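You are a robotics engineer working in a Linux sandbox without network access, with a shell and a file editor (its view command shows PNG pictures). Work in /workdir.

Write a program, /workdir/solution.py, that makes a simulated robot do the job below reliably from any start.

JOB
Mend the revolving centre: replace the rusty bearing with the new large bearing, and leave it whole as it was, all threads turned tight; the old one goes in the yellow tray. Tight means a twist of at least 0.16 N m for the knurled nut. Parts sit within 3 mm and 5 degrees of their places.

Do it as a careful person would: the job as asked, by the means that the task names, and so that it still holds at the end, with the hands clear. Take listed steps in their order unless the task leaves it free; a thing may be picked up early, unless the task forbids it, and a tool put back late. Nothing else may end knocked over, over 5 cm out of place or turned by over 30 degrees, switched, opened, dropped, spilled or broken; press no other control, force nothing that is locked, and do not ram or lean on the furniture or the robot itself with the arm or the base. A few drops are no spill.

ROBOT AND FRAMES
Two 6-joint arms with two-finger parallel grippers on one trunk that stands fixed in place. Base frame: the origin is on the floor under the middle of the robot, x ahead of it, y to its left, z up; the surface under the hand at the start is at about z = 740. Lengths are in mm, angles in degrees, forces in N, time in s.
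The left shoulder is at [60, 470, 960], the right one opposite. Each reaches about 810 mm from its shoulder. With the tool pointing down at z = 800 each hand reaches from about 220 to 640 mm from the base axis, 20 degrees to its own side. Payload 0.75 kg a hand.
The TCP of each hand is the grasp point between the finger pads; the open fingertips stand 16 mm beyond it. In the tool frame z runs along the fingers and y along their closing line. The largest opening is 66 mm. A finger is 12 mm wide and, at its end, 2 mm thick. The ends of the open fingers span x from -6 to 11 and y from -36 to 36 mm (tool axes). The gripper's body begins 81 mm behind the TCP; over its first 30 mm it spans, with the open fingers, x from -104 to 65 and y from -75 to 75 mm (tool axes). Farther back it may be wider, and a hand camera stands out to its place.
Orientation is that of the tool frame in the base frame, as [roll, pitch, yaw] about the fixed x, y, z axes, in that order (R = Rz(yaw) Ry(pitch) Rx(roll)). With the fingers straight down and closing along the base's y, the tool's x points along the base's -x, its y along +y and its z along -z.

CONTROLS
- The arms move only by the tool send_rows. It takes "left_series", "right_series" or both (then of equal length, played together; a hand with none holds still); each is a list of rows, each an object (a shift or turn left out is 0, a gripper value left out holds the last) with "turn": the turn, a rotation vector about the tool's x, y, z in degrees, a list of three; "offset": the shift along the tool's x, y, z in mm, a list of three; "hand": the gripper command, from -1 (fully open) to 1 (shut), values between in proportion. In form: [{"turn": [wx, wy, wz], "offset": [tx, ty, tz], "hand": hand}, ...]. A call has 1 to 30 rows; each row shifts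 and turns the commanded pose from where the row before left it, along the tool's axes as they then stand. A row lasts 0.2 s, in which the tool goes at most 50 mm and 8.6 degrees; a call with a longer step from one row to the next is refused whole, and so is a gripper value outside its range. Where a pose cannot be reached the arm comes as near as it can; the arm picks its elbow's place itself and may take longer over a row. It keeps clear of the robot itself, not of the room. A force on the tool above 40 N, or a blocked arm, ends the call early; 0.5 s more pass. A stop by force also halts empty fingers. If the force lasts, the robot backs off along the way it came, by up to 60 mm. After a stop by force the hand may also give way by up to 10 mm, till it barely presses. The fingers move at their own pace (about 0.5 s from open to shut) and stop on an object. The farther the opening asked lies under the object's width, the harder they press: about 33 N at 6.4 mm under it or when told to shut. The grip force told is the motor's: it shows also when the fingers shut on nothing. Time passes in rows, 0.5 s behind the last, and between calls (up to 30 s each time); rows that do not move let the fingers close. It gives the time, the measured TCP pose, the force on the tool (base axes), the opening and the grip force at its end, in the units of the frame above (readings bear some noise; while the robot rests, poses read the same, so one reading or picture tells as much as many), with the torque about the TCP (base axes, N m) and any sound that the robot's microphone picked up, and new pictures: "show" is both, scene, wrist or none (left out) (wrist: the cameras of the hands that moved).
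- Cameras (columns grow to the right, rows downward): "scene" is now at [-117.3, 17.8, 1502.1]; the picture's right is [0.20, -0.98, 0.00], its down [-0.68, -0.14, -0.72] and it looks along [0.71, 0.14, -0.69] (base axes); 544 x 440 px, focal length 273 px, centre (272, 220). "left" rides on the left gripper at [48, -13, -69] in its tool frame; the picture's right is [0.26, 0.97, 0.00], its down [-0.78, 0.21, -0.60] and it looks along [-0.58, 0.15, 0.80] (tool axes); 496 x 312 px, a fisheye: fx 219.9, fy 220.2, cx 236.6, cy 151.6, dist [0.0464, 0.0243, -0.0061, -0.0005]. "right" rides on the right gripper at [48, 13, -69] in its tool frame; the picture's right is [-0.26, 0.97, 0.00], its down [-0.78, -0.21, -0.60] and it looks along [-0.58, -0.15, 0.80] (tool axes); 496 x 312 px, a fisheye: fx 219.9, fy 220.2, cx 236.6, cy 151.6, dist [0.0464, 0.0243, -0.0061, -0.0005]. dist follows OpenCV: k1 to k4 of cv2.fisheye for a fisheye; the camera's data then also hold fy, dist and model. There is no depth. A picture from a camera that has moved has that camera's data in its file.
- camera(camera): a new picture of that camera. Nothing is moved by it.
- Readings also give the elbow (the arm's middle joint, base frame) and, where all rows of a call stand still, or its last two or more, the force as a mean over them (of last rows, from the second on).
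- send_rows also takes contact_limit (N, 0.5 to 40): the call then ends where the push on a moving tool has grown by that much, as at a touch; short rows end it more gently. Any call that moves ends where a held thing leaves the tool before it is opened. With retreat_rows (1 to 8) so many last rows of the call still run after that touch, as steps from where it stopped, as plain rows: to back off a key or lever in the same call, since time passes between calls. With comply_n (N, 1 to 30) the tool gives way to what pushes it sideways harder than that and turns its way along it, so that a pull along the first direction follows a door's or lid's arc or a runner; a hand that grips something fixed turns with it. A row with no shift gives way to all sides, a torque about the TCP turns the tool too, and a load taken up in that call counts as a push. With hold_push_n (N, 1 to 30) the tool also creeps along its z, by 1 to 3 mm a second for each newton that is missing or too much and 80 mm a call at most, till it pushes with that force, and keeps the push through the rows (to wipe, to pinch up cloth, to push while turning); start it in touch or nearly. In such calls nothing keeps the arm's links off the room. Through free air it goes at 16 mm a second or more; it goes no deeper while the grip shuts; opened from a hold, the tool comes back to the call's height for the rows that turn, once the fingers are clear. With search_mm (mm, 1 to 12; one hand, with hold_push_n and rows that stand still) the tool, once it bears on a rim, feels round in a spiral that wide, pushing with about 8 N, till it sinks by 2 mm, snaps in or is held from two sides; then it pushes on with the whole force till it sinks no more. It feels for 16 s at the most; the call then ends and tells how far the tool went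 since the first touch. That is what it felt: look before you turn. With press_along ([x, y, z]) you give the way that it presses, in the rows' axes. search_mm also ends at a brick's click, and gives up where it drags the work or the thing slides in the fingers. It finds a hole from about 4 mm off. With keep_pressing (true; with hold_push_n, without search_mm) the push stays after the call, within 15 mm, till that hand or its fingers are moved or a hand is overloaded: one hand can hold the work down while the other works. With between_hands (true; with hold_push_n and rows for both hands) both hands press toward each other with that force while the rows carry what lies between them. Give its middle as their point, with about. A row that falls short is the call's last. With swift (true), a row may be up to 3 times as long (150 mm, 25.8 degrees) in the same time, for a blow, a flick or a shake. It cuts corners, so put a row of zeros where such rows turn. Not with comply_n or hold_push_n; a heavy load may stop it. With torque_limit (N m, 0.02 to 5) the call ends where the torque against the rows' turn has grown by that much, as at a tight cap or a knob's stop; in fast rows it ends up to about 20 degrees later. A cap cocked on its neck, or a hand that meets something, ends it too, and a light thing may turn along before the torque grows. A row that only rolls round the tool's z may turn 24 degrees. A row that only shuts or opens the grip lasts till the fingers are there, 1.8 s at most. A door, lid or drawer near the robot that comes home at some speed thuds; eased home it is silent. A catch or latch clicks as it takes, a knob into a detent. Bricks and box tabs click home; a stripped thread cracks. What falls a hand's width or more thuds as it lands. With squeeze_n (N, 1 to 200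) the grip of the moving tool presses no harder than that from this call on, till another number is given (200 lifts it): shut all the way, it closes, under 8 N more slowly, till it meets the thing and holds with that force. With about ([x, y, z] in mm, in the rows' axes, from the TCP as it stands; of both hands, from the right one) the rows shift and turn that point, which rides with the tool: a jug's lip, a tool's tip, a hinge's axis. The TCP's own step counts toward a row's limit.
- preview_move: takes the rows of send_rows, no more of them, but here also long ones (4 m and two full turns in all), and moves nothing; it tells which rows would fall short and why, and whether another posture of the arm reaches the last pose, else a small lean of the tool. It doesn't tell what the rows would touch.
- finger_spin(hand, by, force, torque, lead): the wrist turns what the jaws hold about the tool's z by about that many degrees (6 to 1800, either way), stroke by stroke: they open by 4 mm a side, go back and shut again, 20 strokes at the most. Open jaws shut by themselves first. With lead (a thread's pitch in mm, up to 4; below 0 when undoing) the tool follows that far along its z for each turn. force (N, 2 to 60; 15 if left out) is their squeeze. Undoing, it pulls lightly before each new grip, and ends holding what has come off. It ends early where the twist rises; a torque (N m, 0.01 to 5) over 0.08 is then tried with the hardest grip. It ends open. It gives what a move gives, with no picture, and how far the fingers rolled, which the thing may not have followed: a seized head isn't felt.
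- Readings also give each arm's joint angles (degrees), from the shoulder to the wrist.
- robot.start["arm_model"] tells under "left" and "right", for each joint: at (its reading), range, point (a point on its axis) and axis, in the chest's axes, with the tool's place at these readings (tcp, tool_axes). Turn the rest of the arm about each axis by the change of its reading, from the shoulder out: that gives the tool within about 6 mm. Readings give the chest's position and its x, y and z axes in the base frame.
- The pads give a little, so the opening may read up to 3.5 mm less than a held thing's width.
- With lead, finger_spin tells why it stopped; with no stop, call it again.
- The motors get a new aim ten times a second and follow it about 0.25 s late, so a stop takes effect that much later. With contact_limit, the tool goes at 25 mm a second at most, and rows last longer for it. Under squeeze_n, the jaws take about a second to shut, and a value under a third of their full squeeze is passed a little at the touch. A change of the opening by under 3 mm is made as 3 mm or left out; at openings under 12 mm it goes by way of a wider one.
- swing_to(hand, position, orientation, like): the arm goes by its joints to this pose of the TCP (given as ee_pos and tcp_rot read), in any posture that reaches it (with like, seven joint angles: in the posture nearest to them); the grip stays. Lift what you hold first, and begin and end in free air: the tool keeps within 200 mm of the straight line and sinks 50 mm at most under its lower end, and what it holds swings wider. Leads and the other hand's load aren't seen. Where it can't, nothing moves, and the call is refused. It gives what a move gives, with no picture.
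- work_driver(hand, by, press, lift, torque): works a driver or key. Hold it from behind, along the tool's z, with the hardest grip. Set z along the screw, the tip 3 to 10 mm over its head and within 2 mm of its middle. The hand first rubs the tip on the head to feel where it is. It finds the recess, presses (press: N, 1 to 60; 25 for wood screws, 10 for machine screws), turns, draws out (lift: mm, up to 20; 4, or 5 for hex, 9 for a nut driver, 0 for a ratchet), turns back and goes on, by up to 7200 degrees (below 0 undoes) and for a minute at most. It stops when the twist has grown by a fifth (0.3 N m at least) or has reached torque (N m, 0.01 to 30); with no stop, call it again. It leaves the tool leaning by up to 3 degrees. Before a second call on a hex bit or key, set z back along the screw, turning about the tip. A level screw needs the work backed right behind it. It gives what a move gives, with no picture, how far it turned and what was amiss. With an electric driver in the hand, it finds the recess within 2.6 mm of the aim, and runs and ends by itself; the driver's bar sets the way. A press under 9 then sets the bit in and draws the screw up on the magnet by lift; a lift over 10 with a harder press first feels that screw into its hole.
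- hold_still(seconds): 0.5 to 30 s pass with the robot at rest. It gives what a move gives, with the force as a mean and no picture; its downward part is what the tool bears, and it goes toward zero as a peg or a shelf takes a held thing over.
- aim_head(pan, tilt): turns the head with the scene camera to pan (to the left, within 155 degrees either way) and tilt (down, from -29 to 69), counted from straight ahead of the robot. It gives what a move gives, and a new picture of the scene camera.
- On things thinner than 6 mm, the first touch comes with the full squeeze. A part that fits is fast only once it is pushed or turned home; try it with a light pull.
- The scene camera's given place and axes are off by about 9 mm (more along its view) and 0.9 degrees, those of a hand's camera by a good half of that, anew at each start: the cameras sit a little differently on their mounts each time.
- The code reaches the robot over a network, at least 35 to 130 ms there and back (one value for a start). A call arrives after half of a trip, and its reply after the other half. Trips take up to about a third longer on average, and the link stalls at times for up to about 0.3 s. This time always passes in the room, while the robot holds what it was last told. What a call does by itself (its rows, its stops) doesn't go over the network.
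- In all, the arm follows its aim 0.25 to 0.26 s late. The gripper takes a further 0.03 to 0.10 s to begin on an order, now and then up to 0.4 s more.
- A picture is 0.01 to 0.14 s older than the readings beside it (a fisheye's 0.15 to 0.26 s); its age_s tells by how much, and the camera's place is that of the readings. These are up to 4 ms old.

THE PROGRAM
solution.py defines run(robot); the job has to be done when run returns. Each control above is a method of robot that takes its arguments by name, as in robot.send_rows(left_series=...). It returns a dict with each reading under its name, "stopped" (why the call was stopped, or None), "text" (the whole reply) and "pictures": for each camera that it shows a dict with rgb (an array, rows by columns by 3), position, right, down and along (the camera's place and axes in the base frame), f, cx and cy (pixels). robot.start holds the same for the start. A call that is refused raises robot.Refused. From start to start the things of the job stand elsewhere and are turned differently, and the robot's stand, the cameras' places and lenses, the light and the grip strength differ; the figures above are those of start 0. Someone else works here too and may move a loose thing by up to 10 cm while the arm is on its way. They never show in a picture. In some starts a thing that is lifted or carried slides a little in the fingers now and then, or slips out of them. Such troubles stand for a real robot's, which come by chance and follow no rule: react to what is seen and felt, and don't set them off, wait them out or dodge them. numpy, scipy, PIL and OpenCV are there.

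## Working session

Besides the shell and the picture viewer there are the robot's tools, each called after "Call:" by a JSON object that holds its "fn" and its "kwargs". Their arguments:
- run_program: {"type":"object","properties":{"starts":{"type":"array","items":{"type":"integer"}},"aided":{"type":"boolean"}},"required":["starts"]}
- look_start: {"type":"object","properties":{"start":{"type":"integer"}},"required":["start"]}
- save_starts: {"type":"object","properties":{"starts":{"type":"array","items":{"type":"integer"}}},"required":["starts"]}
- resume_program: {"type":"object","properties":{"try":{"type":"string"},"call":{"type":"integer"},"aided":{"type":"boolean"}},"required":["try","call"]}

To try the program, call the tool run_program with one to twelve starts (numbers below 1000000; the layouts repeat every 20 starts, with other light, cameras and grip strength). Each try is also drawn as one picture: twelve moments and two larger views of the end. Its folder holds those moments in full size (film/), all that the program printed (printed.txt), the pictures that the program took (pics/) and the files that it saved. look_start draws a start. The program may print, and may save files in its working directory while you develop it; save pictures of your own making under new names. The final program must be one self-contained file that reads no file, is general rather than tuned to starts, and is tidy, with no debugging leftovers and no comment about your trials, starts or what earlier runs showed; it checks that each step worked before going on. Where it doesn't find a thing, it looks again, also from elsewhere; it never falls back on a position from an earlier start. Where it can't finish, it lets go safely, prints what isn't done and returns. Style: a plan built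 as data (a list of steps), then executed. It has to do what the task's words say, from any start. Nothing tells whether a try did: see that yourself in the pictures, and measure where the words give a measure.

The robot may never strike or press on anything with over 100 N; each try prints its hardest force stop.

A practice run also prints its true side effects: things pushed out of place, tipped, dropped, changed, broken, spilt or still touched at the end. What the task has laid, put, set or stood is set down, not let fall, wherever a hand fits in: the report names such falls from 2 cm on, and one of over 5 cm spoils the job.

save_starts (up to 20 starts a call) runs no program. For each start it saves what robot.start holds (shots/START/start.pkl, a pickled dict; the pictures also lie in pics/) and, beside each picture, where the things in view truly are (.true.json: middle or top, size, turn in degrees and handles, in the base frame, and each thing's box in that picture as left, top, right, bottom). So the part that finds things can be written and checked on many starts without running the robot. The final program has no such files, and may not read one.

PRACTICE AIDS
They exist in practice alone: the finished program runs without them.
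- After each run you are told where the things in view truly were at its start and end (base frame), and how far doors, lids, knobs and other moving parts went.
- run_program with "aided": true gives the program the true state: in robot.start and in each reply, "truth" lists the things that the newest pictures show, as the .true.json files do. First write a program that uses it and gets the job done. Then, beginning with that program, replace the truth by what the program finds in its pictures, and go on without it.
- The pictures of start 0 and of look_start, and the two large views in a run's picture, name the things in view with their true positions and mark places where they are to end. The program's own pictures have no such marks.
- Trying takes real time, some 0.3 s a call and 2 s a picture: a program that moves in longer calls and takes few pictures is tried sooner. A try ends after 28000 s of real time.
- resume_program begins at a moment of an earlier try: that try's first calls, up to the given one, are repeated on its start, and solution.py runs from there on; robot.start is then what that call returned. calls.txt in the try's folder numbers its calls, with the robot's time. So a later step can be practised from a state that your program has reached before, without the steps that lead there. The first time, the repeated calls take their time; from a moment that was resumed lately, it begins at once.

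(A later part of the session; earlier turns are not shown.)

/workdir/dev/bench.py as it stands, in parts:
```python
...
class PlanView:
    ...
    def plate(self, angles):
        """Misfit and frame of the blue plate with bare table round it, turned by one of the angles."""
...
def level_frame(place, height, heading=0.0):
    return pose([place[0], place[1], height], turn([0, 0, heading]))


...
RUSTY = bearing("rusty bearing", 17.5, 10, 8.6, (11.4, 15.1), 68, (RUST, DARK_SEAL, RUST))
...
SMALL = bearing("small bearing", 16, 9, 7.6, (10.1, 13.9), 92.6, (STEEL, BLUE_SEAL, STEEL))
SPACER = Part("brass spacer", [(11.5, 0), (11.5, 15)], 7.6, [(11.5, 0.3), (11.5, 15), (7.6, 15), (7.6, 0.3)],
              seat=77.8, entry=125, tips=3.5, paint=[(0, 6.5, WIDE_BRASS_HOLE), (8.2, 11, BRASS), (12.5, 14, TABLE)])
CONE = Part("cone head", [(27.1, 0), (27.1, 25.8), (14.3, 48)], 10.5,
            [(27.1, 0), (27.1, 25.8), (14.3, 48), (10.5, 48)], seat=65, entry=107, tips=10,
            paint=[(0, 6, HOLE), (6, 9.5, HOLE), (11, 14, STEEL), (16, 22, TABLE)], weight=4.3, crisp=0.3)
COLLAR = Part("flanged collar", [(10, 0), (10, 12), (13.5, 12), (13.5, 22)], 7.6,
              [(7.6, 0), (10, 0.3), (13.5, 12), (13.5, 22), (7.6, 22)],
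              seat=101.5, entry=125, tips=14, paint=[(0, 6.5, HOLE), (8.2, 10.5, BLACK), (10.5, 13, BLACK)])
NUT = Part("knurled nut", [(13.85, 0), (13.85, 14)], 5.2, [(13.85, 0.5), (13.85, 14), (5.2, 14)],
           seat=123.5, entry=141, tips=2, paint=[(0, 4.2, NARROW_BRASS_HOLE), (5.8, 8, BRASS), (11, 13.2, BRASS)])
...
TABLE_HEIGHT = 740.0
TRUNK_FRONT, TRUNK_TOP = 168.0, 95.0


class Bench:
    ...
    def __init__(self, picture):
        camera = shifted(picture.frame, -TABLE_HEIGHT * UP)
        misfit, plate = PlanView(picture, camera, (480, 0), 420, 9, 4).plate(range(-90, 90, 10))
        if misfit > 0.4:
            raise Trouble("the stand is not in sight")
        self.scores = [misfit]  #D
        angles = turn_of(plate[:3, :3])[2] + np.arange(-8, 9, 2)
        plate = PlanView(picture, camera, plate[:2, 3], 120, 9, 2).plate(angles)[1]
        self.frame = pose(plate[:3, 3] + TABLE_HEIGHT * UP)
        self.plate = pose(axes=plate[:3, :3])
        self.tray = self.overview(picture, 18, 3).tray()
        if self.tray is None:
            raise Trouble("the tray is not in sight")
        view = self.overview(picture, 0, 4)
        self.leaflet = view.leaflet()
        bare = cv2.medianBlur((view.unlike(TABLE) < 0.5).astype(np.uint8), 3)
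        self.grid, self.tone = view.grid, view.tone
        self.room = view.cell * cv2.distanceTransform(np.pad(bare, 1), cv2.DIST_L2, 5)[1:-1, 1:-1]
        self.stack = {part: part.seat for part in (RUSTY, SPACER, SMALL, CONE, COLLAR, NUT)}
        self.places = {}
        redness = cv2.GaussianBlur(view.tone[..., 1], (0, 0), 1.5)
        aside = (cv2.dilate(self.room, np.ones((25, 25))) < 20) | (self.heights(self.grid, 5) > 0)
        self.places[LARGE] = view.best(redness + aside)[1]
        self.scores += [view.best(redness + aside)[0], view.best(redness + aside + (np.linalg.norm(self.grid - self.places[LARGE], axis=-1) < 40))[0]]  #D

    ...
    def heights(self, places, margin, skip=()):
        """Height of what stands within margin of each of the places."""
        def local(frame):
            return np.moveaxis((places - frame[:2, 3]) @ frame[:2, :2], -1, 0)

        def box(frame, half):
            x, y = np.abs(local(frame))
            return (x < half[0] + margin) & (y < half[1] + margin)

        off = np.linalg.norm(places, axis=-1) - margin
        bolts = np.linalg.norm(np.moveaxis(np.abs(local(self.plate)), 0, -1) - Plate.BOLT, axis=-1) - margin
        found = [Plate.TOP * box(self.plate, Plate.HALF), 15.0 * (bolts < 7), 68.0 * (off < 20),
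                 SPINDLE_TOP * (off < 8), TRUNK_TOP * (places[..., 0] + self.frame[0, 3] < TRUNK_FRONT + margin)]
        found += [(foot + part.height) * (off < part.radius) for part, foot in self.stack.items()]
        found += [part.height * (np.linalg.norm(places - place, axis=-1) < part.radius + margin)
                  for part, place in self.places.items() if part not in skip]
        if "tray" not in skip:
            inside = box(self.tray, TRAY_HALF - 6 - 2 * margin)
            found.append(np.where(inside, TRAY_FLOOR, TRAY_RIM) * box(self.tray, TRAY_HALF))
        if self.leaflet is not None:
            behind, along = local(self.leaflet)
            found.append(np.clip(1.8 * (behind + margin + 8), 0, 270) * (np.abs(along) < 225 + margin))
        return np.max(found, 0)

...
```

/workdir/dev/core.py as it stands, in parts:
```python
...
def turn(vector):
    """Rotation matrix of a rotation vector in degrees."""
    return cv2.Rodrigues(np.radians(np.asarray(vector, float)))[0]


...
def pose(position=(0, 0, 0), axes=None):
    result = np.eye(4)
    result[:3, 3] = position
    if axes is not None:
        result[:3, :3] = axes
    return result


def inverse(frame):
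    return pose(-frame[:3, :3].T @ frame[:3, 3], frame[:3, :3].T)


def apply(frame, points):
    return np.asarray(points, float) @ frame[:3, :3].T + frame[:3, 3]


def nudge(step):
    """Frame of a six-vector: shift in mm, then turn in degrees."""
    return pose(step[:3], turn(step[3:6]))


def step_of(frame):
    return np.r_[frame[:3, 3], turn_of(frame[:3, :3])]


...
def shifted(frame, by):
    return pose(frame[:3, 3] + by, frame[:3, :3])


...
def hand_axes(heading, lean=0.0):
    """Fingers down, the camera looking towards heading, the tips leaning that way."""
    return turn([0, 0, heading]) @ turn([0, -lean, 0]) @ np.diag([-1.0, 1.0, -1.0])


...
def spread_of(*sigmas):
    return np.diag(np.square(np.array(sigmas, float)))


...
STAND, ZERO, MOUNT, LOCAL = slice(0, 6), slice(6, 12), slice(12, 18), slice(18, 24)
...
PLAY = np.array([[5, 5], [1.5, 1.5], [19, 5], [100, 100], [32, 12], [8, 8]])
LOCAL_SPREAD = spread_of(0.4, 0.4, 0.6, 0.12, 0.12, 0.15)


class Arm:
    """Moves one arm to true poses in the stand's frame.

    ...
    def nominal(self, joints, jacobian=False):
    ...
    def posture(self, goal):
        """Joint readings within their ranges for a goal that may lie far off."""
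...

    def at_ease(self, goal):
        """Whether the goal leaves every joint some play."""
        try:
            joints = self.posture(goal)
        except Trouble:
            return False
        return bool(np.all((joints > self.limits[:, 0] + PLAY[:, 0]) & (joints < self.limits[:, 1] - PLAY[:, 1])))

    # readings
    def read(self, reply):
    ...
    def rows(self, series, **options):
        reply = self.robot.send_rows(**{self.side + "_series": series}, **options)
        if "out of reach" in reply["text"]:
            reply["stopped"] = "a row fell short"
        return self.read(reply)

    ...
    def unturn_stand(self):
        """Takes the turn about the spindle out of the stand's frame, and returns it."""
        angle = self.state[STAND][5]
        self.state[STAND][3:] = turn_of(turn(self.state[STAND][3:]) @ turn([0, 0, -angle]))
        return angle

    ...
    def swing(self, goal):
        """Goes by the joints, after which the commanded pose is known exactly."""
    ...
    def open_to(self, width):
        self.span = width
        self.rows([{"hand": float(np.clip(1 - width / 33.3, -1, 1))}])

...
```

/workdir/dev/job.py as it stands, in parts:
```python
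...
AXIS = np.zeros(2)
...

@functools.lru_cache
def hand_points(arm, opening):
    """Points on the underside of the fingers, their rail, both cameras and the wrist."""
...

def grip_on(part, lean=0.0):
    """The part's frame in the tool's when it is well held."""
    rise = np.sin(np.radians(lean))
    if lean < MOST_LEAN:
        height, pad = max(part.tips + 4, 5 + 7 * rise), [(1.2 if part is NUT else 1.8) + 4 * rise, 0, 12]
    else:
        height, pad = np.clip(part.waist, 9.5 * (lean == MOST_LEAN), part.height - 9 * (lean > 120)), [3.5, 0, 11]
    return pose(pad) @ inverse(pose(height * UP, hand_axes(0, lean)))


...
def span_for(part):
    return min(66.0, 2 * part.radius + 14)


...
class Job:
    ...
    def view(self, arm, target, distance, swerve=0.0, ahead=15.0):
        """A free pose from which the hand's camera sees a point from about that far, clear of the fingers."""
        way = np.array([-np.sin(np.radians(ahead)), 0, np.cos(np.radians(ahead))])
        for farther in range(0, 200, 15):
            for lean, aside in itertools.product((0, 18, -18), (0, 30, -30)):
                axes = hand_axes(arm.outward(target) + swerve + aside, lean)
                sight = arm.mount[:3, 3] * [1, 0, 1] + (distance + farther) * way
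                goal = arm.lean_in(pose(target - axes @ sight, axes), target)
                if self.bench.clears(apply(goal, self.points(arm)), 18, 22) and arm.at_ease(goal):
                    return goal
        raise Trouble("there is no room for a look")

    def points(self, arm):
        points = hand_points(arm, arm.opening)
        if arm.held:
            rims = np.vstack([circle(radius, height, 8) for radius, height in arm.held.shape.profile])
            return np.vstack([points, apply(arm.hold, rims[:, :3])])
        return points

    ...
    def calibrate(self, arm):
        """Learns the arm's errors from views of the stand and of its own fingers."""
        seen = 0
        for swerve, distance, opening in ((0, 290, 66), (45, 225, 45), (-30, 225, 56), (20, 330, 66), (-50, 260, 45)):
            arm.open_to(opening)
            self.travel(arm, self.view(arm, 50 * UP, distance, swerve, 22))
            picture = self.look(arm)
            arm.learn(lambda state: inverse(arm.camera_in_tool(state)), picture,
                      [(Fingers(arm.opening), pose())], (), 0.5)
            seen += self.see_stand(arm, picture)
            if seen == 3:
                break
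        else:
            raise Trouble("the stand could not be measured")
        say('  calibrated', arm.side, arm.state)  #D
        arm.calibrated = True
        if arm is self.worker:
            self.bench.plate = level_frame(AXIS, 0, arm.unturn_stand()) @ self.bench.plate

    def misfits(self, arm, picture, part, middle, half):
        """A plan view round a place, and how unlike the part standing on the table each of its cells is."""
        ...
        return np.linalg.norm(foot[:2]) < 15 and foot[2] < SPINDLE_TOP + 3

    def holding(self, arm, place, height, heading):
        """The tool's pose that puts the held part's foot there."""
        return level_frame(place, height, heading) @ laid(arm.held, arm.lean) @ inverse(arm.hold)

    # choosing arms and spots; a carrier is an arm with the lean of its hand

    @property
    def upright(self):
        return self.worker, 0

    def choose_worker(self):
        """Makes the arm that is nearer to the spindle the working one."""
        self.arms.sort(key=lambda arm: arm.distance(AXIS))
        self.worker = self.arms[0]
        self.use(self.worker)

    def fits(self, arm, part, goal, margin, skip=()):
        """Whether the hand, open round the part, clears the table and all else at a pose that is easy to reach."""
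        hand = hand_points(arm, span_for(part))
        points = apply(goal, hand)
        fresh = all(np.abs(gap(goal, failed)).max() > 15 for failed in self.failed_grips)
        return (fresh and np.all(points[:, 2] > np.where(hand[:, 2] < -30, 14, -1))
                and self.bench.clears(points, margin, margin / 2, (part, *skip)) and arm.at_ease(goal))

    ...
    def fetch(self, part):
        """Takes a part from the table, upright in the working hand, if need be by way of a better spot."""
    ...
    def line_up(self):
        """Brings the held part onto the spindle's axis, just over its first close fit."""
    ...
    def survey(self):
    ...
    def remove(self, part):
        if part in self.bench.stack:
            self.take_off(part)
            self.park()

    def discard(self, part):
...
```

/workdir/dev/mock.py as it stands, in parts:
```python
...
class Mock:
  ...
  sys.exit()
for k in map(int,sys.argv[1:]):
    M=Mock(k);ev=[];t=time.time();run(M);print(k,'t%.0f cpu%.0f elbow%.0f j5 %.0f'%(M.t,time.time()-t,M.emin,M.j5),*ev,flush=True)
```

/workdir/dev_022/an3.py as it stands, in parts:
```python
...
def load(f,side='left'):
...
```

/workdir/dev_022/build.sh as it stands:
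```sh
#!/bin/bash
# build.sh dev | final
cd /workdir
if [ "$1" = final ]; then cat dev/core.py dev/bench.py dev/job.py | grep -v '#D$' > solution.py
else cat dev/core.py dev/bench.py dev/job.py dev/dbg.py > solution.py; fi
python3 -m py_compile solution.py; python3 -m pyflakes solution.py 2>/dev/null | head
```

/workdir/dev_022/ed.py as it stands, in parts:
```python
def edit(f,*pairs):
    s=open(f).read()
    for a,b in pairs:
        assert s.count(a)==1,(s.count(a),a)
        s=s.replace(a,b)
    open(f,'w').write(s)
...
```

Call:
{"fn": "run_program", "kwargs": {"starts": [128,129,131,132,133,134,135,136,137,138,139,149], "aided": true}}

```text
start 128: the program ran to its end; ended at 1007 s after 548 calls; force stops 0; side effects: none; picture: runs/030_start128/film.png
truly, at the start (base frame, mm): large bearing middle [438.0, 102.0, 745.0], turned -23.0 degrees; cone head middle [430.0, 190.0, 829.0], turned -90.0 degrees; flanged collar middle [430.0, 190.0, 852.0], turned -90.0 degrees; knurled nut middle [430.0, 190.0, 871.0], turned -90.0 degrees; scrap tray top [409.0, -144.0, 744.0], turned -55.0 degrees; yellow tray middle [409.0, -144.0, 752.0], turned -55.0 degrees
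truly, at the end (base frame, mm): cone head middle [430.0, 190.0, 830.0], turned -90.0 degrees; flanged collar middle [430.0, 190.0, 853.0], turned -93.0 degrees; knurled nut middle [430.0, 190.0, 871.0], turned 26.0 degrees; rusty bearing middle [411.0, -139.0, 749.0], turned 156.0 degrees; scrap tray top [409.0, -142.0, 744.0], turned -55.0 degrees; yellow tray middle [409.0, -142.0, 752.0], turned -55.0 degrees
discard: the rusty bearing has left the fingers

start 129: the program ran to its end; ended at 1139 s after 585 calls; force stops 0; side effects: none; picture: runs/030_start129/film.png
truly, at the start (base frame, mm): large bearing middle [354.0, -43.0, 745.0], turned -97.0 degrees; cone head middle [430.0, -10.0, 829.0], turned -90.0 degrees; flanged collar middle [430.0, -10.0, 852.0], turned -90.0 degrees; knurled nut middle [430.0, -10.0, 871.0], turned -90.0 degrees; scrap tray top [341.0, -328.0, 744.0], turned -106.0 degrees; yellow tray middle [341.0, -328.0, 752.0], turned -106.0 degrees
truly, at the end (base frame, mm): large bearing middle [430.0, -10.0, 813.0], turned -32.0 degrees; cone head middle [430.0, -10.0, 830.0], turned -91.0 degrees; flanged collar middle [430.0, -10.0, 853.0], turned -91.0 degrees; knurled nut middle [430.0, -10.0, 871.0], turned 144.0 degrees; rusty bearing middle [342.0, -326.0, 749.0], turned -156.0 degrees; scrap tray top [337.0, -329.0, 744.0], turned -106.0 degrees; yellow tray middle [337.0, -329.0, 752.0], turned -106.0 degrees

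start 131: the program ran to its end; ended at 719 s after 381 calls; force stops 0; side effects: none; picture: runs/030_start131/film.png
truly, at the start (base frame, mm): large bearing middle [444.0, -50.0, 745.0], turned 169.0 degrees; cone head middle [430.0, 40.0, 829.0], turned -90.0 degrees; flanged collar middle [430.0, 40.0, 852.0], turned -90.0 degrees; knurled nut middle [430.0, 40.0, 871.0], turned -90.0 degrees; scrap tray top [554.0, -212.0, 744.0], turned -119.0 degrees; yellow tray middle [554.0, -212.0, 752.0], turned -119.0 degrees; leaflet middle [645.0, 128.0, 873.0], turned -94.0 degrees
truly, at the end (base frame, mm): large bearing middle [214.0, 49.0, 745.0], turned -42.0 degrees; brass spacer middle [267.0, 131.0, 747.0], turned -99.0 degrees; small bearing middle [443.0, 211.0, 744.0], turned -73.0 degrees; cone head middle [331.0, 210.0, 764.0], turned -85.0 degrees; flanged collar middle [393.0, 162.0, 751.0], turned -83.0 degrees; knurled nut middle [329.0, 131.0, 747.0], turned 2.0 degrees; rusty bearing middle [558.0, -209.0, 749.0], turned -138.0 degrees; scrap tray top [555.0, -212.0, 744.0], turned -119.0 degrees; yellow tray middle [555.0, -212.0, 752.0], turned -119.0 degrees
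mount: the arm was stopped: a row fell short
mount: the arm was stopped: a row fell short
mount: the arm was stopped: a row fell short
mount: the arm was stopped: a row fell short
mount: the arm was stopped: a row fell short
mount: the arm was stopped: a row fell short
not done: fit the new large bearing; put back the brass spacer; put back the small bearing; put back the cone head; put back the flanged collar; screw the knurled nut tight

start 132: the program ran to its end; ended at 1034 s after 580 calls; force stops 0; side effects: none; picture: runs/030_start132/film.png
truly, at the start (base frame, mm): large bearing middle [552.0, 65.0, 745.0], turned -41.0 degrees; cone head middle [530.0, 190.0, 829.0], turned -90.0 degrees; flanged collar middle [530.0, 190.0, 852.0], turned -90.0 degrees; knurled nut middle [530.0, 190.0, 871.0], turned -90.0 degrees; scrap tray top [426.0, 53.0, 744.0], turned 6.0 degrees; yellow tray middle [426.0, 53.0, 752.0], turned 6.0 degrees
truly, at the end (base frame, mm): cone head middle [530.0, 190.0, 830.0], turned -87.0 degrees; flanged collar middle [530.0, 190.0, 853.0], turned -106.0 degrees; knurled nut middle [530.0, 190.0, 871.0], turned 16.0 degrees; rusty bearing middle [429.0, 54.0, 749.0], turned -105.0 degrees; scrap tray top [426.0, 53.0, 744.0], turned 6.0 degrees
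remove: the flanged collar has left the fingers
remove: the flanged collar has left the fingers

start 133: the program ran to its end; ended at 1048 s after 552 calls; force stops 0; side effects: none; picture: runs/030_start133/film.png
truly, at the start (base frame, mm): large bearing middle [339.0, 42.0, 745.0], turned -173.0 degrees; cone head middle [430.0, 140.0, 829.0], turned -90.0 degrees; flanged collar middle [430.0, 140.0, 852.0], turned -90.0 degrees; knurled nut middle [430.0, 140.0, 871.0], turned -90.0 degrees; scrap tray top [430.0, -193.0, 744.0], turned -91.0 degrees; yellow tray middle [430.0, -193.0, 752.0], turned -91.0 degrees; leaflet middle [661.0, 236.0, 873.0], turned -84.0 degrees
truly, at the end (base frame, mm): cone head middle [430.0, 140.0, 830.0], turned -90.0 degrees; flanged collar middle [430.0, 140.0, 853.0], turned -90.0 degrees; knurled nut middle [430.0, 140.0, 871.0], turned 153.0 degrees; rusty bearing middle [434.0, -189.0, 749.0], turned -133.0 degrees; scrap tray top [431.0, -192.0, 744.0], turned -91.0 degrees; yellow tray middle [431.0, -192.0, 752.0], turned -91.0 degrees; leaflet middle [661.0, 236.0, 873.0], turned -84.0 degrees

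start 134: the program ran to its end; ended at 1106 s after 570 calls; force stops 0; side effects: none; picture: runs/030_start134/film.png
truly, at the start (base frame, mm): large bearing middle [369.0, 90.0, 745.0], turned -125.0 degrees; cone head middle [480.0, 90.0, 829.0], turned -90.0 degrees; flanged collar middle [480.0, 90.0, 852.0], turned -90.0 degrees; knurled nut middle [480.0, 90.0, 871.0], turned -90.0 degrees; scrap tray top [416.0, -180.0, 744.0], turned -128.0 degrees; yellow tray middle [416.0, -180.0, 752.0], turned -128.0 degrees; leaflet middle [682.0, 63.0, 873.0], turned -85.0 degrees
truly, at the end (base frame, mm): cone head middle [480.0, 90.0, 830.0], turned -95.0 degrees; flanged collar middle [480.0, 90.0, 853.0], turned -95.0 degrees; knurled nut middle [480.0, 90.0, 871.0], turned 161.0 degrees; rusty bearing middle [419.0, -174.0, 749.0], turned -134.0 degrees; scrap tray top [416.0, -180.0, 744.0], turned -128.0 degrees; yellow tray middle [416.0, -180.0, 752.0], turned -128.0 degrees

start 135: the program ran to its end; ended at 1115 s after 599 calls; force stops 0; side effects: none; picture: runs/030_start135/film.png
truly, at the start (base frame, mm): large bearing middle [328.0, 136.0, 745.0], turned -54.0 degrees; cone head middle [430.0, 190.0, 829.0], turned -90.0 degrees; knurled nut middle [430.0, 190.0, 871.0], turned -90.0 degrees; scrap tray top [379.0, -13.0, 744.0], turned -104.0 degrees; yellow tray middle [379.0, -13.0, 752.0], turned -104.0 degrees
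truly, at the end (base frame, mm): cone head middle [430.0, 190.0, 830.0], turned -93.0 degrees; flanged collar middle [430.0, 190.0, 853.0], turned -91.0 degrees; knurled nut middle [430.0, 190.0, 871.0], turned 36.0 degrees; rusty bearing middle [381.0, -11.0, 749.0], turned -155.0 degrees; scrap tray top [380.0, -13.0, 744.0], turned -104.0 degrees
discard: the rusty bearing has left the fingers
mount: the cone head has left the fingers

start 136: the program ran to its end; ended at 1046 s after 570 calls; force stops 0; side effects: none; picture: runs/030_start136/film.png
truly, at the start (base frame, mm): large bearing middle [425.0, 185.0, 745.0], turned 48.0 degrees; cone head middle [530.0, 140.0, 829.0], turned -90.0 degrees; flanged collar middle [530.0, 140.0, 852.0], turned -90.0 degrees; knurled nut middle [530.0, 140.0, 871.0], turned -90.0 degrees; scrap tray top [628.0, -110.0, 744.0], turned -99.0 degrees; yellow tray middle [628.0, -110.0, 752.0], turned -99.0 degrees
truly, at the end (base frame, mm): cone head middle [530.0, 140.0, 830.0], turned -85.0 degrees; flanged collar middle [530.0, 140.0, 853.0], turned 151.0 degrees; knurled nut middle [530.0, 140.0, 871.0], turned 0.0 degrees; rusty bearing middle [629.0, -109.0, 749.0], turned -137.0 degrees; scrap tray top [629.0, -109.0, 744.0], turned -99.0 degrees

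start 137: the program ran to its end; ended at 1001 s after 547 calls; force stops 0; side effects: none; picture: runs/030_start137/film.png
truly, at the start (base frame, mm): large bearing middle [376.0, 112.0, 745.0], turned 72.0 degrees; cone head middle [430.0, 40.0, 829.0], turned -90.0 degrees; knurled nut middle [430.0, 40.0, 871.0], turned -90.0 degrees; scrap tray top [381.0, -143.0, 744.0], turned -61.0 degrees; yellow tray middle [381.0, -143.0, 752.0], turned -61.0 degrees
truly, at the end (base frame, mm): cone head middle [430.0, 40.0, 830.0], turned -88.0 degrees; flanged collar middle [430.0, 40.0, 853.0], turned -85.0 degrees; knurled nut middle [430.0, 40.0, 871.0], turned 12.0 degrees; rusty bearing middle [384.0, -140.0, 749.0], turned -120.0 degrees; scrap tray top [381.0, -143.0, 744.0], turned -61.0 degrees; yellow tray middle [381.0, -143.0, 752.0], turned -61.0 degrees

start 138: the program ran to its end; ended at 1068 s after 592 calls; force stops 0; side effects: none; picture: runs/030_start138/film.png
truly, at the start (base frame, mm): large bearing middle [518.0, 160.0, 745.0], turned 96.0 degrees; cone head middle [430.0, 190.0, 829.0], turned -90.0 degrees; flanged collar middle [430.0, 190.0, 852.0], turned -90.0 degrees; knurled nut middle [430.0, 190.0, 871.0], turned -90.0 degrees; scrap tray top [429.0, -72.0, 744.0], turned -129.0 degrees; yellow tray middle [429.0, -72.0, 752.0], turned -129.0 degrees
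truly, at the end (base frame, mm): cone head middle [430.0, 190.0, 830.0], turned -91.0 degrees; flanged collar middle [430.0, 190.0, 853.0], turned -90.0 degrees; knurled nut middle [430.0, 190.0, 871.0], turned 30.0 degrees; rusty bearing middle [431.0, -71.0, 749.0], turned -136.0 degrees; scrap tray top [431.0, -72.0, 744.0], turned -129.0 degrees
mount: the large bearing is no longer where it was

start 139: the program ran to its end; ended at 1024 s after 553 calls; force stops 0; side effects: none; picture: runs/030_start139/film.png
truly, at the start (base frame, mm): large bearing middle [410.0, 7.0, 745.0], turned -116.0 degrees; cone head middle [480.0, 140.0, 829.0], turned -90.0 degrees; flanged collar middle [480.0, 140.0, 852.0], turned -90.0 degrees; knurled nut middle [480.0, 140.0, 871.0], turned -90.0 degrees; scrap tray top [542.0, -119.0, 744.0], turned -69.0 degrees; yellow tray middle [542.0, -119.0, 752.0], turned -69.0 degrees
truly, at the end (base frame, mm): cone head middle [480.0, 140.0, 830.0], turned -90.0 degrees; flanged collar middle [480.0, 140.0, 853.0], turned -91.0 degrees; knurled nut middle [480.0, 140.0, 871.0], turned 155.0 degrees; rusty bearing middle [542.0, -117.0, 749.0], turned -141.0 degrees; scrap tray top [542.0, -119.0, 744.0], turned -69.0 degrees

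start 149: the program ran to its end; ended at 1082 s after 568 calls; force stops 0; side effects: none; picture: runs/030_start149/film.png
truly, at the start (base frame, mm): large bearing middle [354.0, -43.0, 745.0], turned -97.0 degrees; cone head middle [430.0, -10.0, 829.0], turned -90.0 degrees; flanged collar middle [430.0, -10.0, 852.0], turned -90.0 degrees; knurled nut middle [430.0, -10.0, 871.0], turned -90.0 degrees; scrap tray top [340.0, -328.0, 744.0], turned -106.0 degrees; yellow tray middle [340.0, -328.0, 752.0], turned -106.0 degrees
truly, at the end (base frame, mm): large bearing middle [430.0, -10.0, 813.0], turned -32.0 degrees; cone head middle [430.0, -10.0, 830.0], turned -91.0 degrees; flanged collar middle [430.0, -10.0, 853.0], turned -92.0 degrees; knurled nut middle [430.0, -10.0, 871.0], turned 159.0 degrees; rusty bearing middle [346.0, -325.0, 749.0], turned 133.0 degrees; scrap tray top [341.0, -328.0, 744.0], turned -106.0 degrees; yellow tray middle [341.0, -328.0, 752.0], turned -106.0 degrees
```

```bash
cd /workdir; grep -n "" runs/030_start131/log.txt | cut -c1-170 | grep -A45 "STEP 7" | grep -v "settle\|scan knur\|scan cone\|scan flan\|scan brass\|scan small\|twist"; python3 - <<'E'
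import pickle,numpy as np
d=pickle.load(open('/workdir/runs/030_start131/log.pkl','rb'))
c=0
L=d['log']
for i,(n,name,k,r) in enumerate(L):
    if r.get('stopped') and c<3:
        c+=1
        for n,name,k,r in L[i-1:i+1]:
            for s in ('left','right'):
                if s+'_series' in k: print(n,s,len(k[s+'_series']),r['stopped'],r[s+'_joint angles'],r[s+'_ee_pos'],r[s+'_tcp_rot'],r[s+'_elbow'])
E
```

```text
172:STEP 7 fit the new large bearing call 280 t513 cpu12 [ 0.  -1.3 -0.4  0.1 -0.2  0.1]
173:   v41 call 283 t518
174:    scan large bearing 0.27 0.77 [ 12.9 -91.7  -2.2] [ 14. -90.   0.] t0
176:   v42 call 288 t530
177:    again large bearing 0.71 [ 0.2 -0.7  0.1  0.  -0.5  0. ] [ 12.1 -91.9  -2. ] [ 14. -90.   0.] t0
179:  picked large bearing right lean 0 op 33.6 [ 0.9  0.  17.9]
180:   v43 call 296 t549
186:    strays 0 531
187:   v44 call 299 t553
188:    held 0.63 [-0.9 -0.   1.3  0.1 -0.5  0. ] truth [-134.   -5.   15.] t2 est [-135.5   -3.7   14.7] hold [-0.1 -0.  -0.4]
189:  down large bearing [-132.8    1.    -0.1] 0 4 [-0.  1.  0.]
190:   v45 call 308 t574
192:    changes (array([-202.,   10.]), 0.51, False) (array([-158.,   94.]), 1.83, True) (array([-94.,  94.]), 2.34, True) (array([-70., 182.]), 1.37, True) (array([-26.,
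193:    search large bearing [ 146. -254.] [-216.    9.    0.] t0
194:   v46 call 314 t588
195:    blob large bearing 0.71 [ 112. -262.]
196:    search large bearing [ 26. -94.] [-216.    9.    0.] t0
197:   v47 call 319 t603
198:    scan large bearing 0.45 0.03 [ -15.7 -191.4    0. ] [-216.    9.    0.] t0
199:    blob large bearing 0.40 [   0. -117.]
200:   v48 call 322 t606
201:    blob large bearing 0.40 [   1. -147.]
202:   v49 call 325 t610
203:    blob large bearing 0.39 [ -13. -168.]
204:    anyhow large bearing 0.05 least 0.48 [ -14.1 -169.1    0. ] t0 [-216.    9.    0.] t0
205:    search large bearing [-202.   10.] [-216.    9.    0.] t0
206:   v50 call 328 t616
215:    scan large bearing 0.31 0.83 [-216.8   10.3   -0.2] [-216.    9.    0.] t0
216:    STOP a row fell short [ 1. -2.  1.]
217:TROUBLE mount the arm was stopped: a row fell short
```

```bash
cd /workdir; sed -n 217,260p runs/030_start131/log.txt | cut -c1-150 | grep -v "scan knur\|scan cone\|scan flan\|scan brass\|scan small"; python3 - <<'E'
import pickle,numpy as np
d=pickle.load(open('/workdir/runs/030_start131/log.pkl','rb'))
for n,name,k,r in d['log']:
    if 326<=n<=345:
        for s in ('left','right'):
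            if s+'_series' in k: print(n,s,len(k[s+'_series']),r[s+'_joint angles'],r[s+'_ee_pos'],r[s+'_tcp_rot'],r[s+'_opening'])
print(d['start']['truth'][0])
E
```

```text
TROUBLE mount the arm was stopped: a row fell short
   v51 call 337 t630
    scan large bearing 0.31 0.79 [-216.6   10.6   -0.3] [-216.    9.    0.] t0
    STOP a row fell short [1. 0. 1.]
TROUBLE mount the arm was stopped: a row fell short
   v52 call 346 t645
    scan large bearing 0.24 0.80 [-216.6   10.5   -0.2] [-216.    9.    0.] t0
    STOP a row fell short [-0.  1.  0.]
TROUBLE mount the arm was stopped: a row fell short
   v53 call 355 t663
    scan large bearing 0.25 0.81 [-216.7   10.6   -0.1] [-216.    9.    0.] t0
    STOP a row fell short [ 1. -0.  1.]
TROUBLE mount the arm was stopped: a row fell short
   v54 call 364 t681
    scan large bearing 0.26 0.80 [-216.7   10.6   -0.2] [-216.    9.    0.] t0
    STOP a row fell short [ 0. -1.  2.]
TROUBLE mount the arm was stopped: a row fell short
   v55 call 373 t699
326 left 17 [68.1, 33.1, 0.0, 90.0, -0.7, 55.6, 22.3] [236.8, 34.9, 815.2] [179.9, 1.4, 133.8] 48.6
327 left 1 [68.1, 33.1, 0.0, 90.0, -0.7, 55.6, 22.3] [236.7, 35.0, 815.1] [179.9, 1.4, 133.8] 48.6
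329 left 1 [68.1, 33.1, 0.0, 90.0, -0.7, 55.6, 22.3] [236.6, 35.1, 815.2] [179.9, 1.4, 133.8] 48.6
330 left 29 [70.6, 32.0, 0.0, 95.3, -1.0, 51.2, -91.1] [212.9, 42.9, 801.4] [178.5, -0.8, 17.7] 48.6
331 left 1 [70.6, 32.0, 0.0, 95.3, -1.0, 51.1, -91.1] [212.8, 42.9, 801.2] [178.5, -0.8, 17.7] 48.6
332 left 1 [70.6, 32.0, 0.0, 95.3, -1.0, 51.1, -91.1] [212.7, 43.1, 801.0] [178.5, -0.8, 17.7] 48.6
333 left 3 [70.7, 32.0, 0.0, 95.3, -0.9, 51.3, -91.2] [211.9, 43.7, 801.1] [178.7, -0.7, 17.6] 48.6
335 left 10 [63.0, 25.5, 0.0, 106.0, 22.4, 39.8, -71.5] [217.9, 52.3, 816.1] [179.3, 17.8, 61.6] 48.6
336 left 1 [63.0, 25.5, 0.0, 106.0, 22.4, 39.8, -71.5] [217.9, 52.3, 816.1] [179.3, 17.8, 61.6] 48.6
338 left 1 [63.0, 25.4, 0.0, 106.1, 22.4, 39.8, -71.5] [218.0, 52.4, 816.2] [179.3, 17.8, 61.6] 48.6
339 left 14 [70.7, 32.1, 0.0, 95.3, -1.2, 51.4, -91.1] [212.6, 43.7, 800.7] [178.7, -0.9, 17.5] 48.6
340 left 1 [70.7, 32.1, 0.0, 95.3, -1.2, 51.3, -91.1] [212.5, 43.7, 800.6] [178.7, -0.9, 17.5] 48.6
341 left 1 [70.7, 32.1, 0.0, 95.3, -1.2, 51.3, -91.1] [212.5, 43.7, 800.5] [178.8, -0.9, 17.5] 48.6
342 left 4 [70.7, 31.3, 0.0, 95.2, -1.1, 53.1, -91.2] [210.9, 46.8, 807.3] [179.7, -0.8, 17.5] 48.6
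344 left 27 [70.1, 31.6, 0.0, 92.1, -0.9, 54.9, 32.5] [219.6, 35.9, 818.4] [-179.9, 1.6, 142.0] 48.6
345 left 1 [70.1, 31.6, 0.0, 92.1, -0.9, 54.9, 32.5] [219.7, 35.8, 818.4] [-179.8, 1.6, 142.0] 48.6
{'name': 'large bearing', 'centre': [444.0, -50.0, 745.0], 'size': [35.0, 35.0, 10.0], 'yaw': 169.0, 'tilt': 0, 'foot_top_z': [740.0, 750.0]}
```

```bash
cd /workdir; cat dev/core.py | grep -v '#D$' > solution.py; cat >> solution.py <<'E'

def run(robot):
    np.set_printoptions(precision=0,suppress=True)
    a=Arm(robot,'left',pose())
    a.swing(pose([330,100,960],hand_axes(-60)))
    shown=[0]
    def ok(goal):
        now=a.command;rows=[]
        for g in (shifted(goal,[90,0,110]),goal):
            st=step_of(inverse(now)@g);rows.append(dict(offset=st[:3].tolist(),turn=st[3:].tolist()));now=g
        t=robot.preview_move(left_series=rows)['text']
        bad='short' in t and 'no row' not in t.lower() and 'none' not in t.lower()
        if shown[0]<2 or (bad and shown[0]<3): print(bad,t[:420]);shown[0]+=1+bad
        return not bad
    def edge(f,good,bad):
        if not ok(f(good)): return 'never'
        if ok(f(bad)): return 'always'
        for _ in range(6):
            m=(good+bad)/2
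            if ok(f(m)): good=m
            else: bad=m
        return round(good)
    for h,l in ((0,0),(-90,0),(-45,0),(-135,0),(180,0),(180,15),(180,30),(-135,30),(0,25),(-25,50),(-60,50)):
        A=hand_axes(h,l)
        print(h,l,'min x at z750',edge(lambda x:pose([x,100,750],A),400,150),'min z at x214',edge(lambda z:pose([214,100,z],A),900,740),'min z at x120',edge(lambda z:pose([120,100,z],A),960,780))
E
```

```text
(no output)
```

Call:
{"fn": "run_program", "kwargs": {"starts": [131], "aided": true}}

```text
start 131: the program ran to its end; ended at 17 s after 232 calls; force stops 0; side effects: none; picture: runs/031_start131/film.png
truly, at the start (base frame, mm): large bearing middle [444.0, -50.0, 745.0], turned 169.0 degrees; cone head middle [430.0, 40.0, 829.0], turned -90.0 degrees; flanged collar middle [430.0, 40.0, 852.0], turned -90.0 degrees; knurled nut middle [430.0, 40.0, 871.0], turned -90.0 degrees; scrap tray top [554.0, -212.0, 744.0], turned -119.0 degrees; yellow tray middle [554.0, -212.0, 752.0], turned -119.0 degrees; leaflet middle [645.0, 128.0, 873.0], turned -94.0 degrees
truly, at the end (base frame, mm): large bearing middle [444.0, -50.0, 745.0], turned 169.0 degrees; cone head middle [430.0, 40.0, 829.0], turned -90.0 degrees; flanged collar middle [430.0, 40.0, 852.0], turned -90.0 degrees; knurled nut middle [430.0, 40.0, 871.0], turned -90.0 degrees; scrap tray top [554.0, -212.0, 744.0], turned -119.0 degrees; leaflet middle [645.0, 128.0, 873.0], turned -94.0 degrees; yellow tray middle [554.0, -212.0, 752.0], turned -119.0 degrees
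False every row is in reach
True left hand would fall short: row 2 (row 2: the arm would meet the robot's body; short by 73.0 mm and 0.0 degrees; no clear posture reaches the last pose from here)
0 0 min x at z750 244 min z at x214 765 min z at x120 853
-90 0 min x at z750 255 min z at x214 848 min z at x120 853
-45 0 min x at z750 240 min z at x214 835 min z at x120 853
-135 0 min x at z750 244 min z at x214 828 min z at x120 853
180 0 min x at z750 209 min z at x214 750 min z at x120 850
180 15 min x at z750 never min z at x214 always min z at x120 853
180 30 min x at z750 never min z at x214 always min z at x120 853
-135 30 min x at z750 220 min z at x214 805 min z at x120 853
0 25 min x at z750 271 min z at x214 808 min z at x120 856
-25 50 min x at z750 318 min z at x214 838 min z at x120 853
-60 50 min x at z750 295 min z at x214 never min z at x120 856
```

```bash
cd /workdir; python3 - <<'E'
import sys;sys.path.insert(0,'dev')
from ed import *
s=open('dev/job.py').read()
i=s.index('@functools.lru_cache');j=s.index('def grip_on')
hp=s[i:j];open('dev/job.py','w').write(s[:i]+s[j:])
edit('dev/core.py',
('''LOCAL_SPREAD = spread_of(0.4, 0.4, 0.6, 0.12, 0.12, 0.15)

''','''LOCAL_SPREAD = spread_of(0.4, 0.4, 0.6, 0.12, 0.12, 0.15)
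TRUNK_FRONT, TRUNK_TOP = 168.0, 833.0


'''+hp.rstrip()+'\n\n'),
('''    def at_ease(self, goal):
        """Whether the goal leaves every joint some play."""
        try:
            joints = self.posture(goal)
        except Trouble:
            return False
        return bool(np.all((joints > self.limits[:, 0] + PLAY[:, 0]) & (joints < self.limits[:, 1] - PLAY[:, 1])))
''','''    def at_ease(self, goal, opening):
        """Whether the goal leaves every joint some play, and the hand the distance that it keeps from the trunk."""
        try:
            joints = self.posture(goal)
        except Trouble:
            return False
        x, _, z = apply(self.nominal(joints), hand_points(self, opening)).T
        return bool(np.all((joints > self.limits[:, 0] + PLAY[:, 0]) & (joints < self.limits[:, 1] - PLAY[:, 1]))
                    and np.all((x > TRUNK_FRONT + 17) | (z > TRUNK_TOP + 17)))
'''),
('''    @property
    def shoulder(self):
        return apply(inverse(self.stand @ nudge(self.state[STAND])), self.points[1])
''','''    @property
    def base(self):
        return inverse(self.stand @ nudge(self.state[STAND]))

    @property
    def shoulder(self):
        return apply(self.base, self.points[1])
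'''))
edit('dev/bench.py',
('TRUNK_FRONT, TRUNK_TOP = 168.0, 95.0\n',''),
("TRUNK_TOP * (places[..., 0] + self.frame[0, 3] < TRUNK_FRONT + margin)]","(TRUNK_TOP - TABLE_HEIGHT) * (places[..., 0] < self.trunk + margin)]"),
('''        self.plate = pose(axes=plate[:3, :3])
''','''        self.plate = pose(axes=plate[:3, :3])
        self.trunk = TRUNK_FRONT - self.frame[0, 3]
'''))
edit('dev/job.py',
("18, 22) and arm.at_ease(goal):","18, 22) and arm.at_ease(goal, arm.opening):"),
("(part, *skip)) and arm.at_ease(goal))","(part, *skip)) and arm.at_ease(goal, span_for(part)))"),
('''            self.bench.plate = level_frame(AXIS, 0, arm.unturn_stand()) @ self.bench.plate
''','''            self.bench.plate = level_frame(AXIS, 0, arm.unturn_stand()) @ self.bench.plate
            self.bench.trunk = arm.base[0, 3] + TRUNK_FRONT
'''))
E
grep -n "at_ease" dev/*.py | grep -v "_v1\|exp"; bash dev/build.sh dev
cat >> dev/mock.py <<'E'
E
python3 - <<'E'
s=open('/workdir/dev/mock.py').read()
s=s.replace("for k in map(int,sys.argv[1:]):\n    M=Mock(k);ev=[];t=time.time();run(M)","""if sys.argv[1:2]==['moved']:
  rng=np.random.default_rng(2)
  for k in map(int,sys.argv[2:]):
    ev=[];M=Mock(k);job=Job(M);job.survey()
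    for p in (NUT,COLLAR,CONE,SMALL,SPACER): job.remove(p)
    job.discard(RUSTY);home=dict(job.bench.places);bad=0
    for i in range(24):
        ev=[];t=time.time();part=list(home)[i%6];job.bench.places=dict(home)
        while True:
            place=home[part]+turn([0,0,rng.uniform(0,360)])[:2,0]*rng.uniform(50,100)
            if job.bench.heights(place,part.radius+12,[part])==0: break
        job.bench.places[part]=place
        try: job.fetch(part);job.line_up()
        except Trouble as e: print(k,part.name[:3],(place+job.bench.frame[:2,3]).round(),place.round(),'cpu%.0f'%(time.time()-t),*ev,'FAIL',e,flush=True);bad+=1
        job.busy.held=None;job.busy.open_to(50)
    print(k,'bad',bad,flush=True)
  sys.exit()
for k in map(int,sys.argv[1:]):
    M=Mock(k);ev=[];t=time.time();run(M)""")
open('/workdir/dev/mock.py','w').write(s)
E
(timeout 560 python3 dev/mock.py moved 20 22 24 26 28 29 > /tmp/m1 2>&1 &  timeout 560 python3 dev/mock.py moved 31 32 33 35 36 39 > /tmp/m2 2>&1; wait); cat /tmp/m1 /tmp/m2 | cut -c1-200
```

```text
dev/core.py:578:    def at_ease(self, goal, opening):
dev/job.py:67:                if self.bench.clears(apply(goal, self.points(arm)), 18, 22) and arm.at_ease(goal, arm.opening):
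dev/job.py:417:                and self.bench.clears(points, margin, margin / 2, (part, *skip)) and arm.at_ease(goal, span_for(part)))
20 bad 0
22 lar [558. -62.] [  80. -154.] cpu6 FAIL no hand gets at the large bearing
22 bad 1
24 bad 0
26 bad 0
28 bad 0
29 bad 0
31 bad 0
32 bad 0
33 bad 0
35 bad 0
36 bad 0
39 bad 0
```

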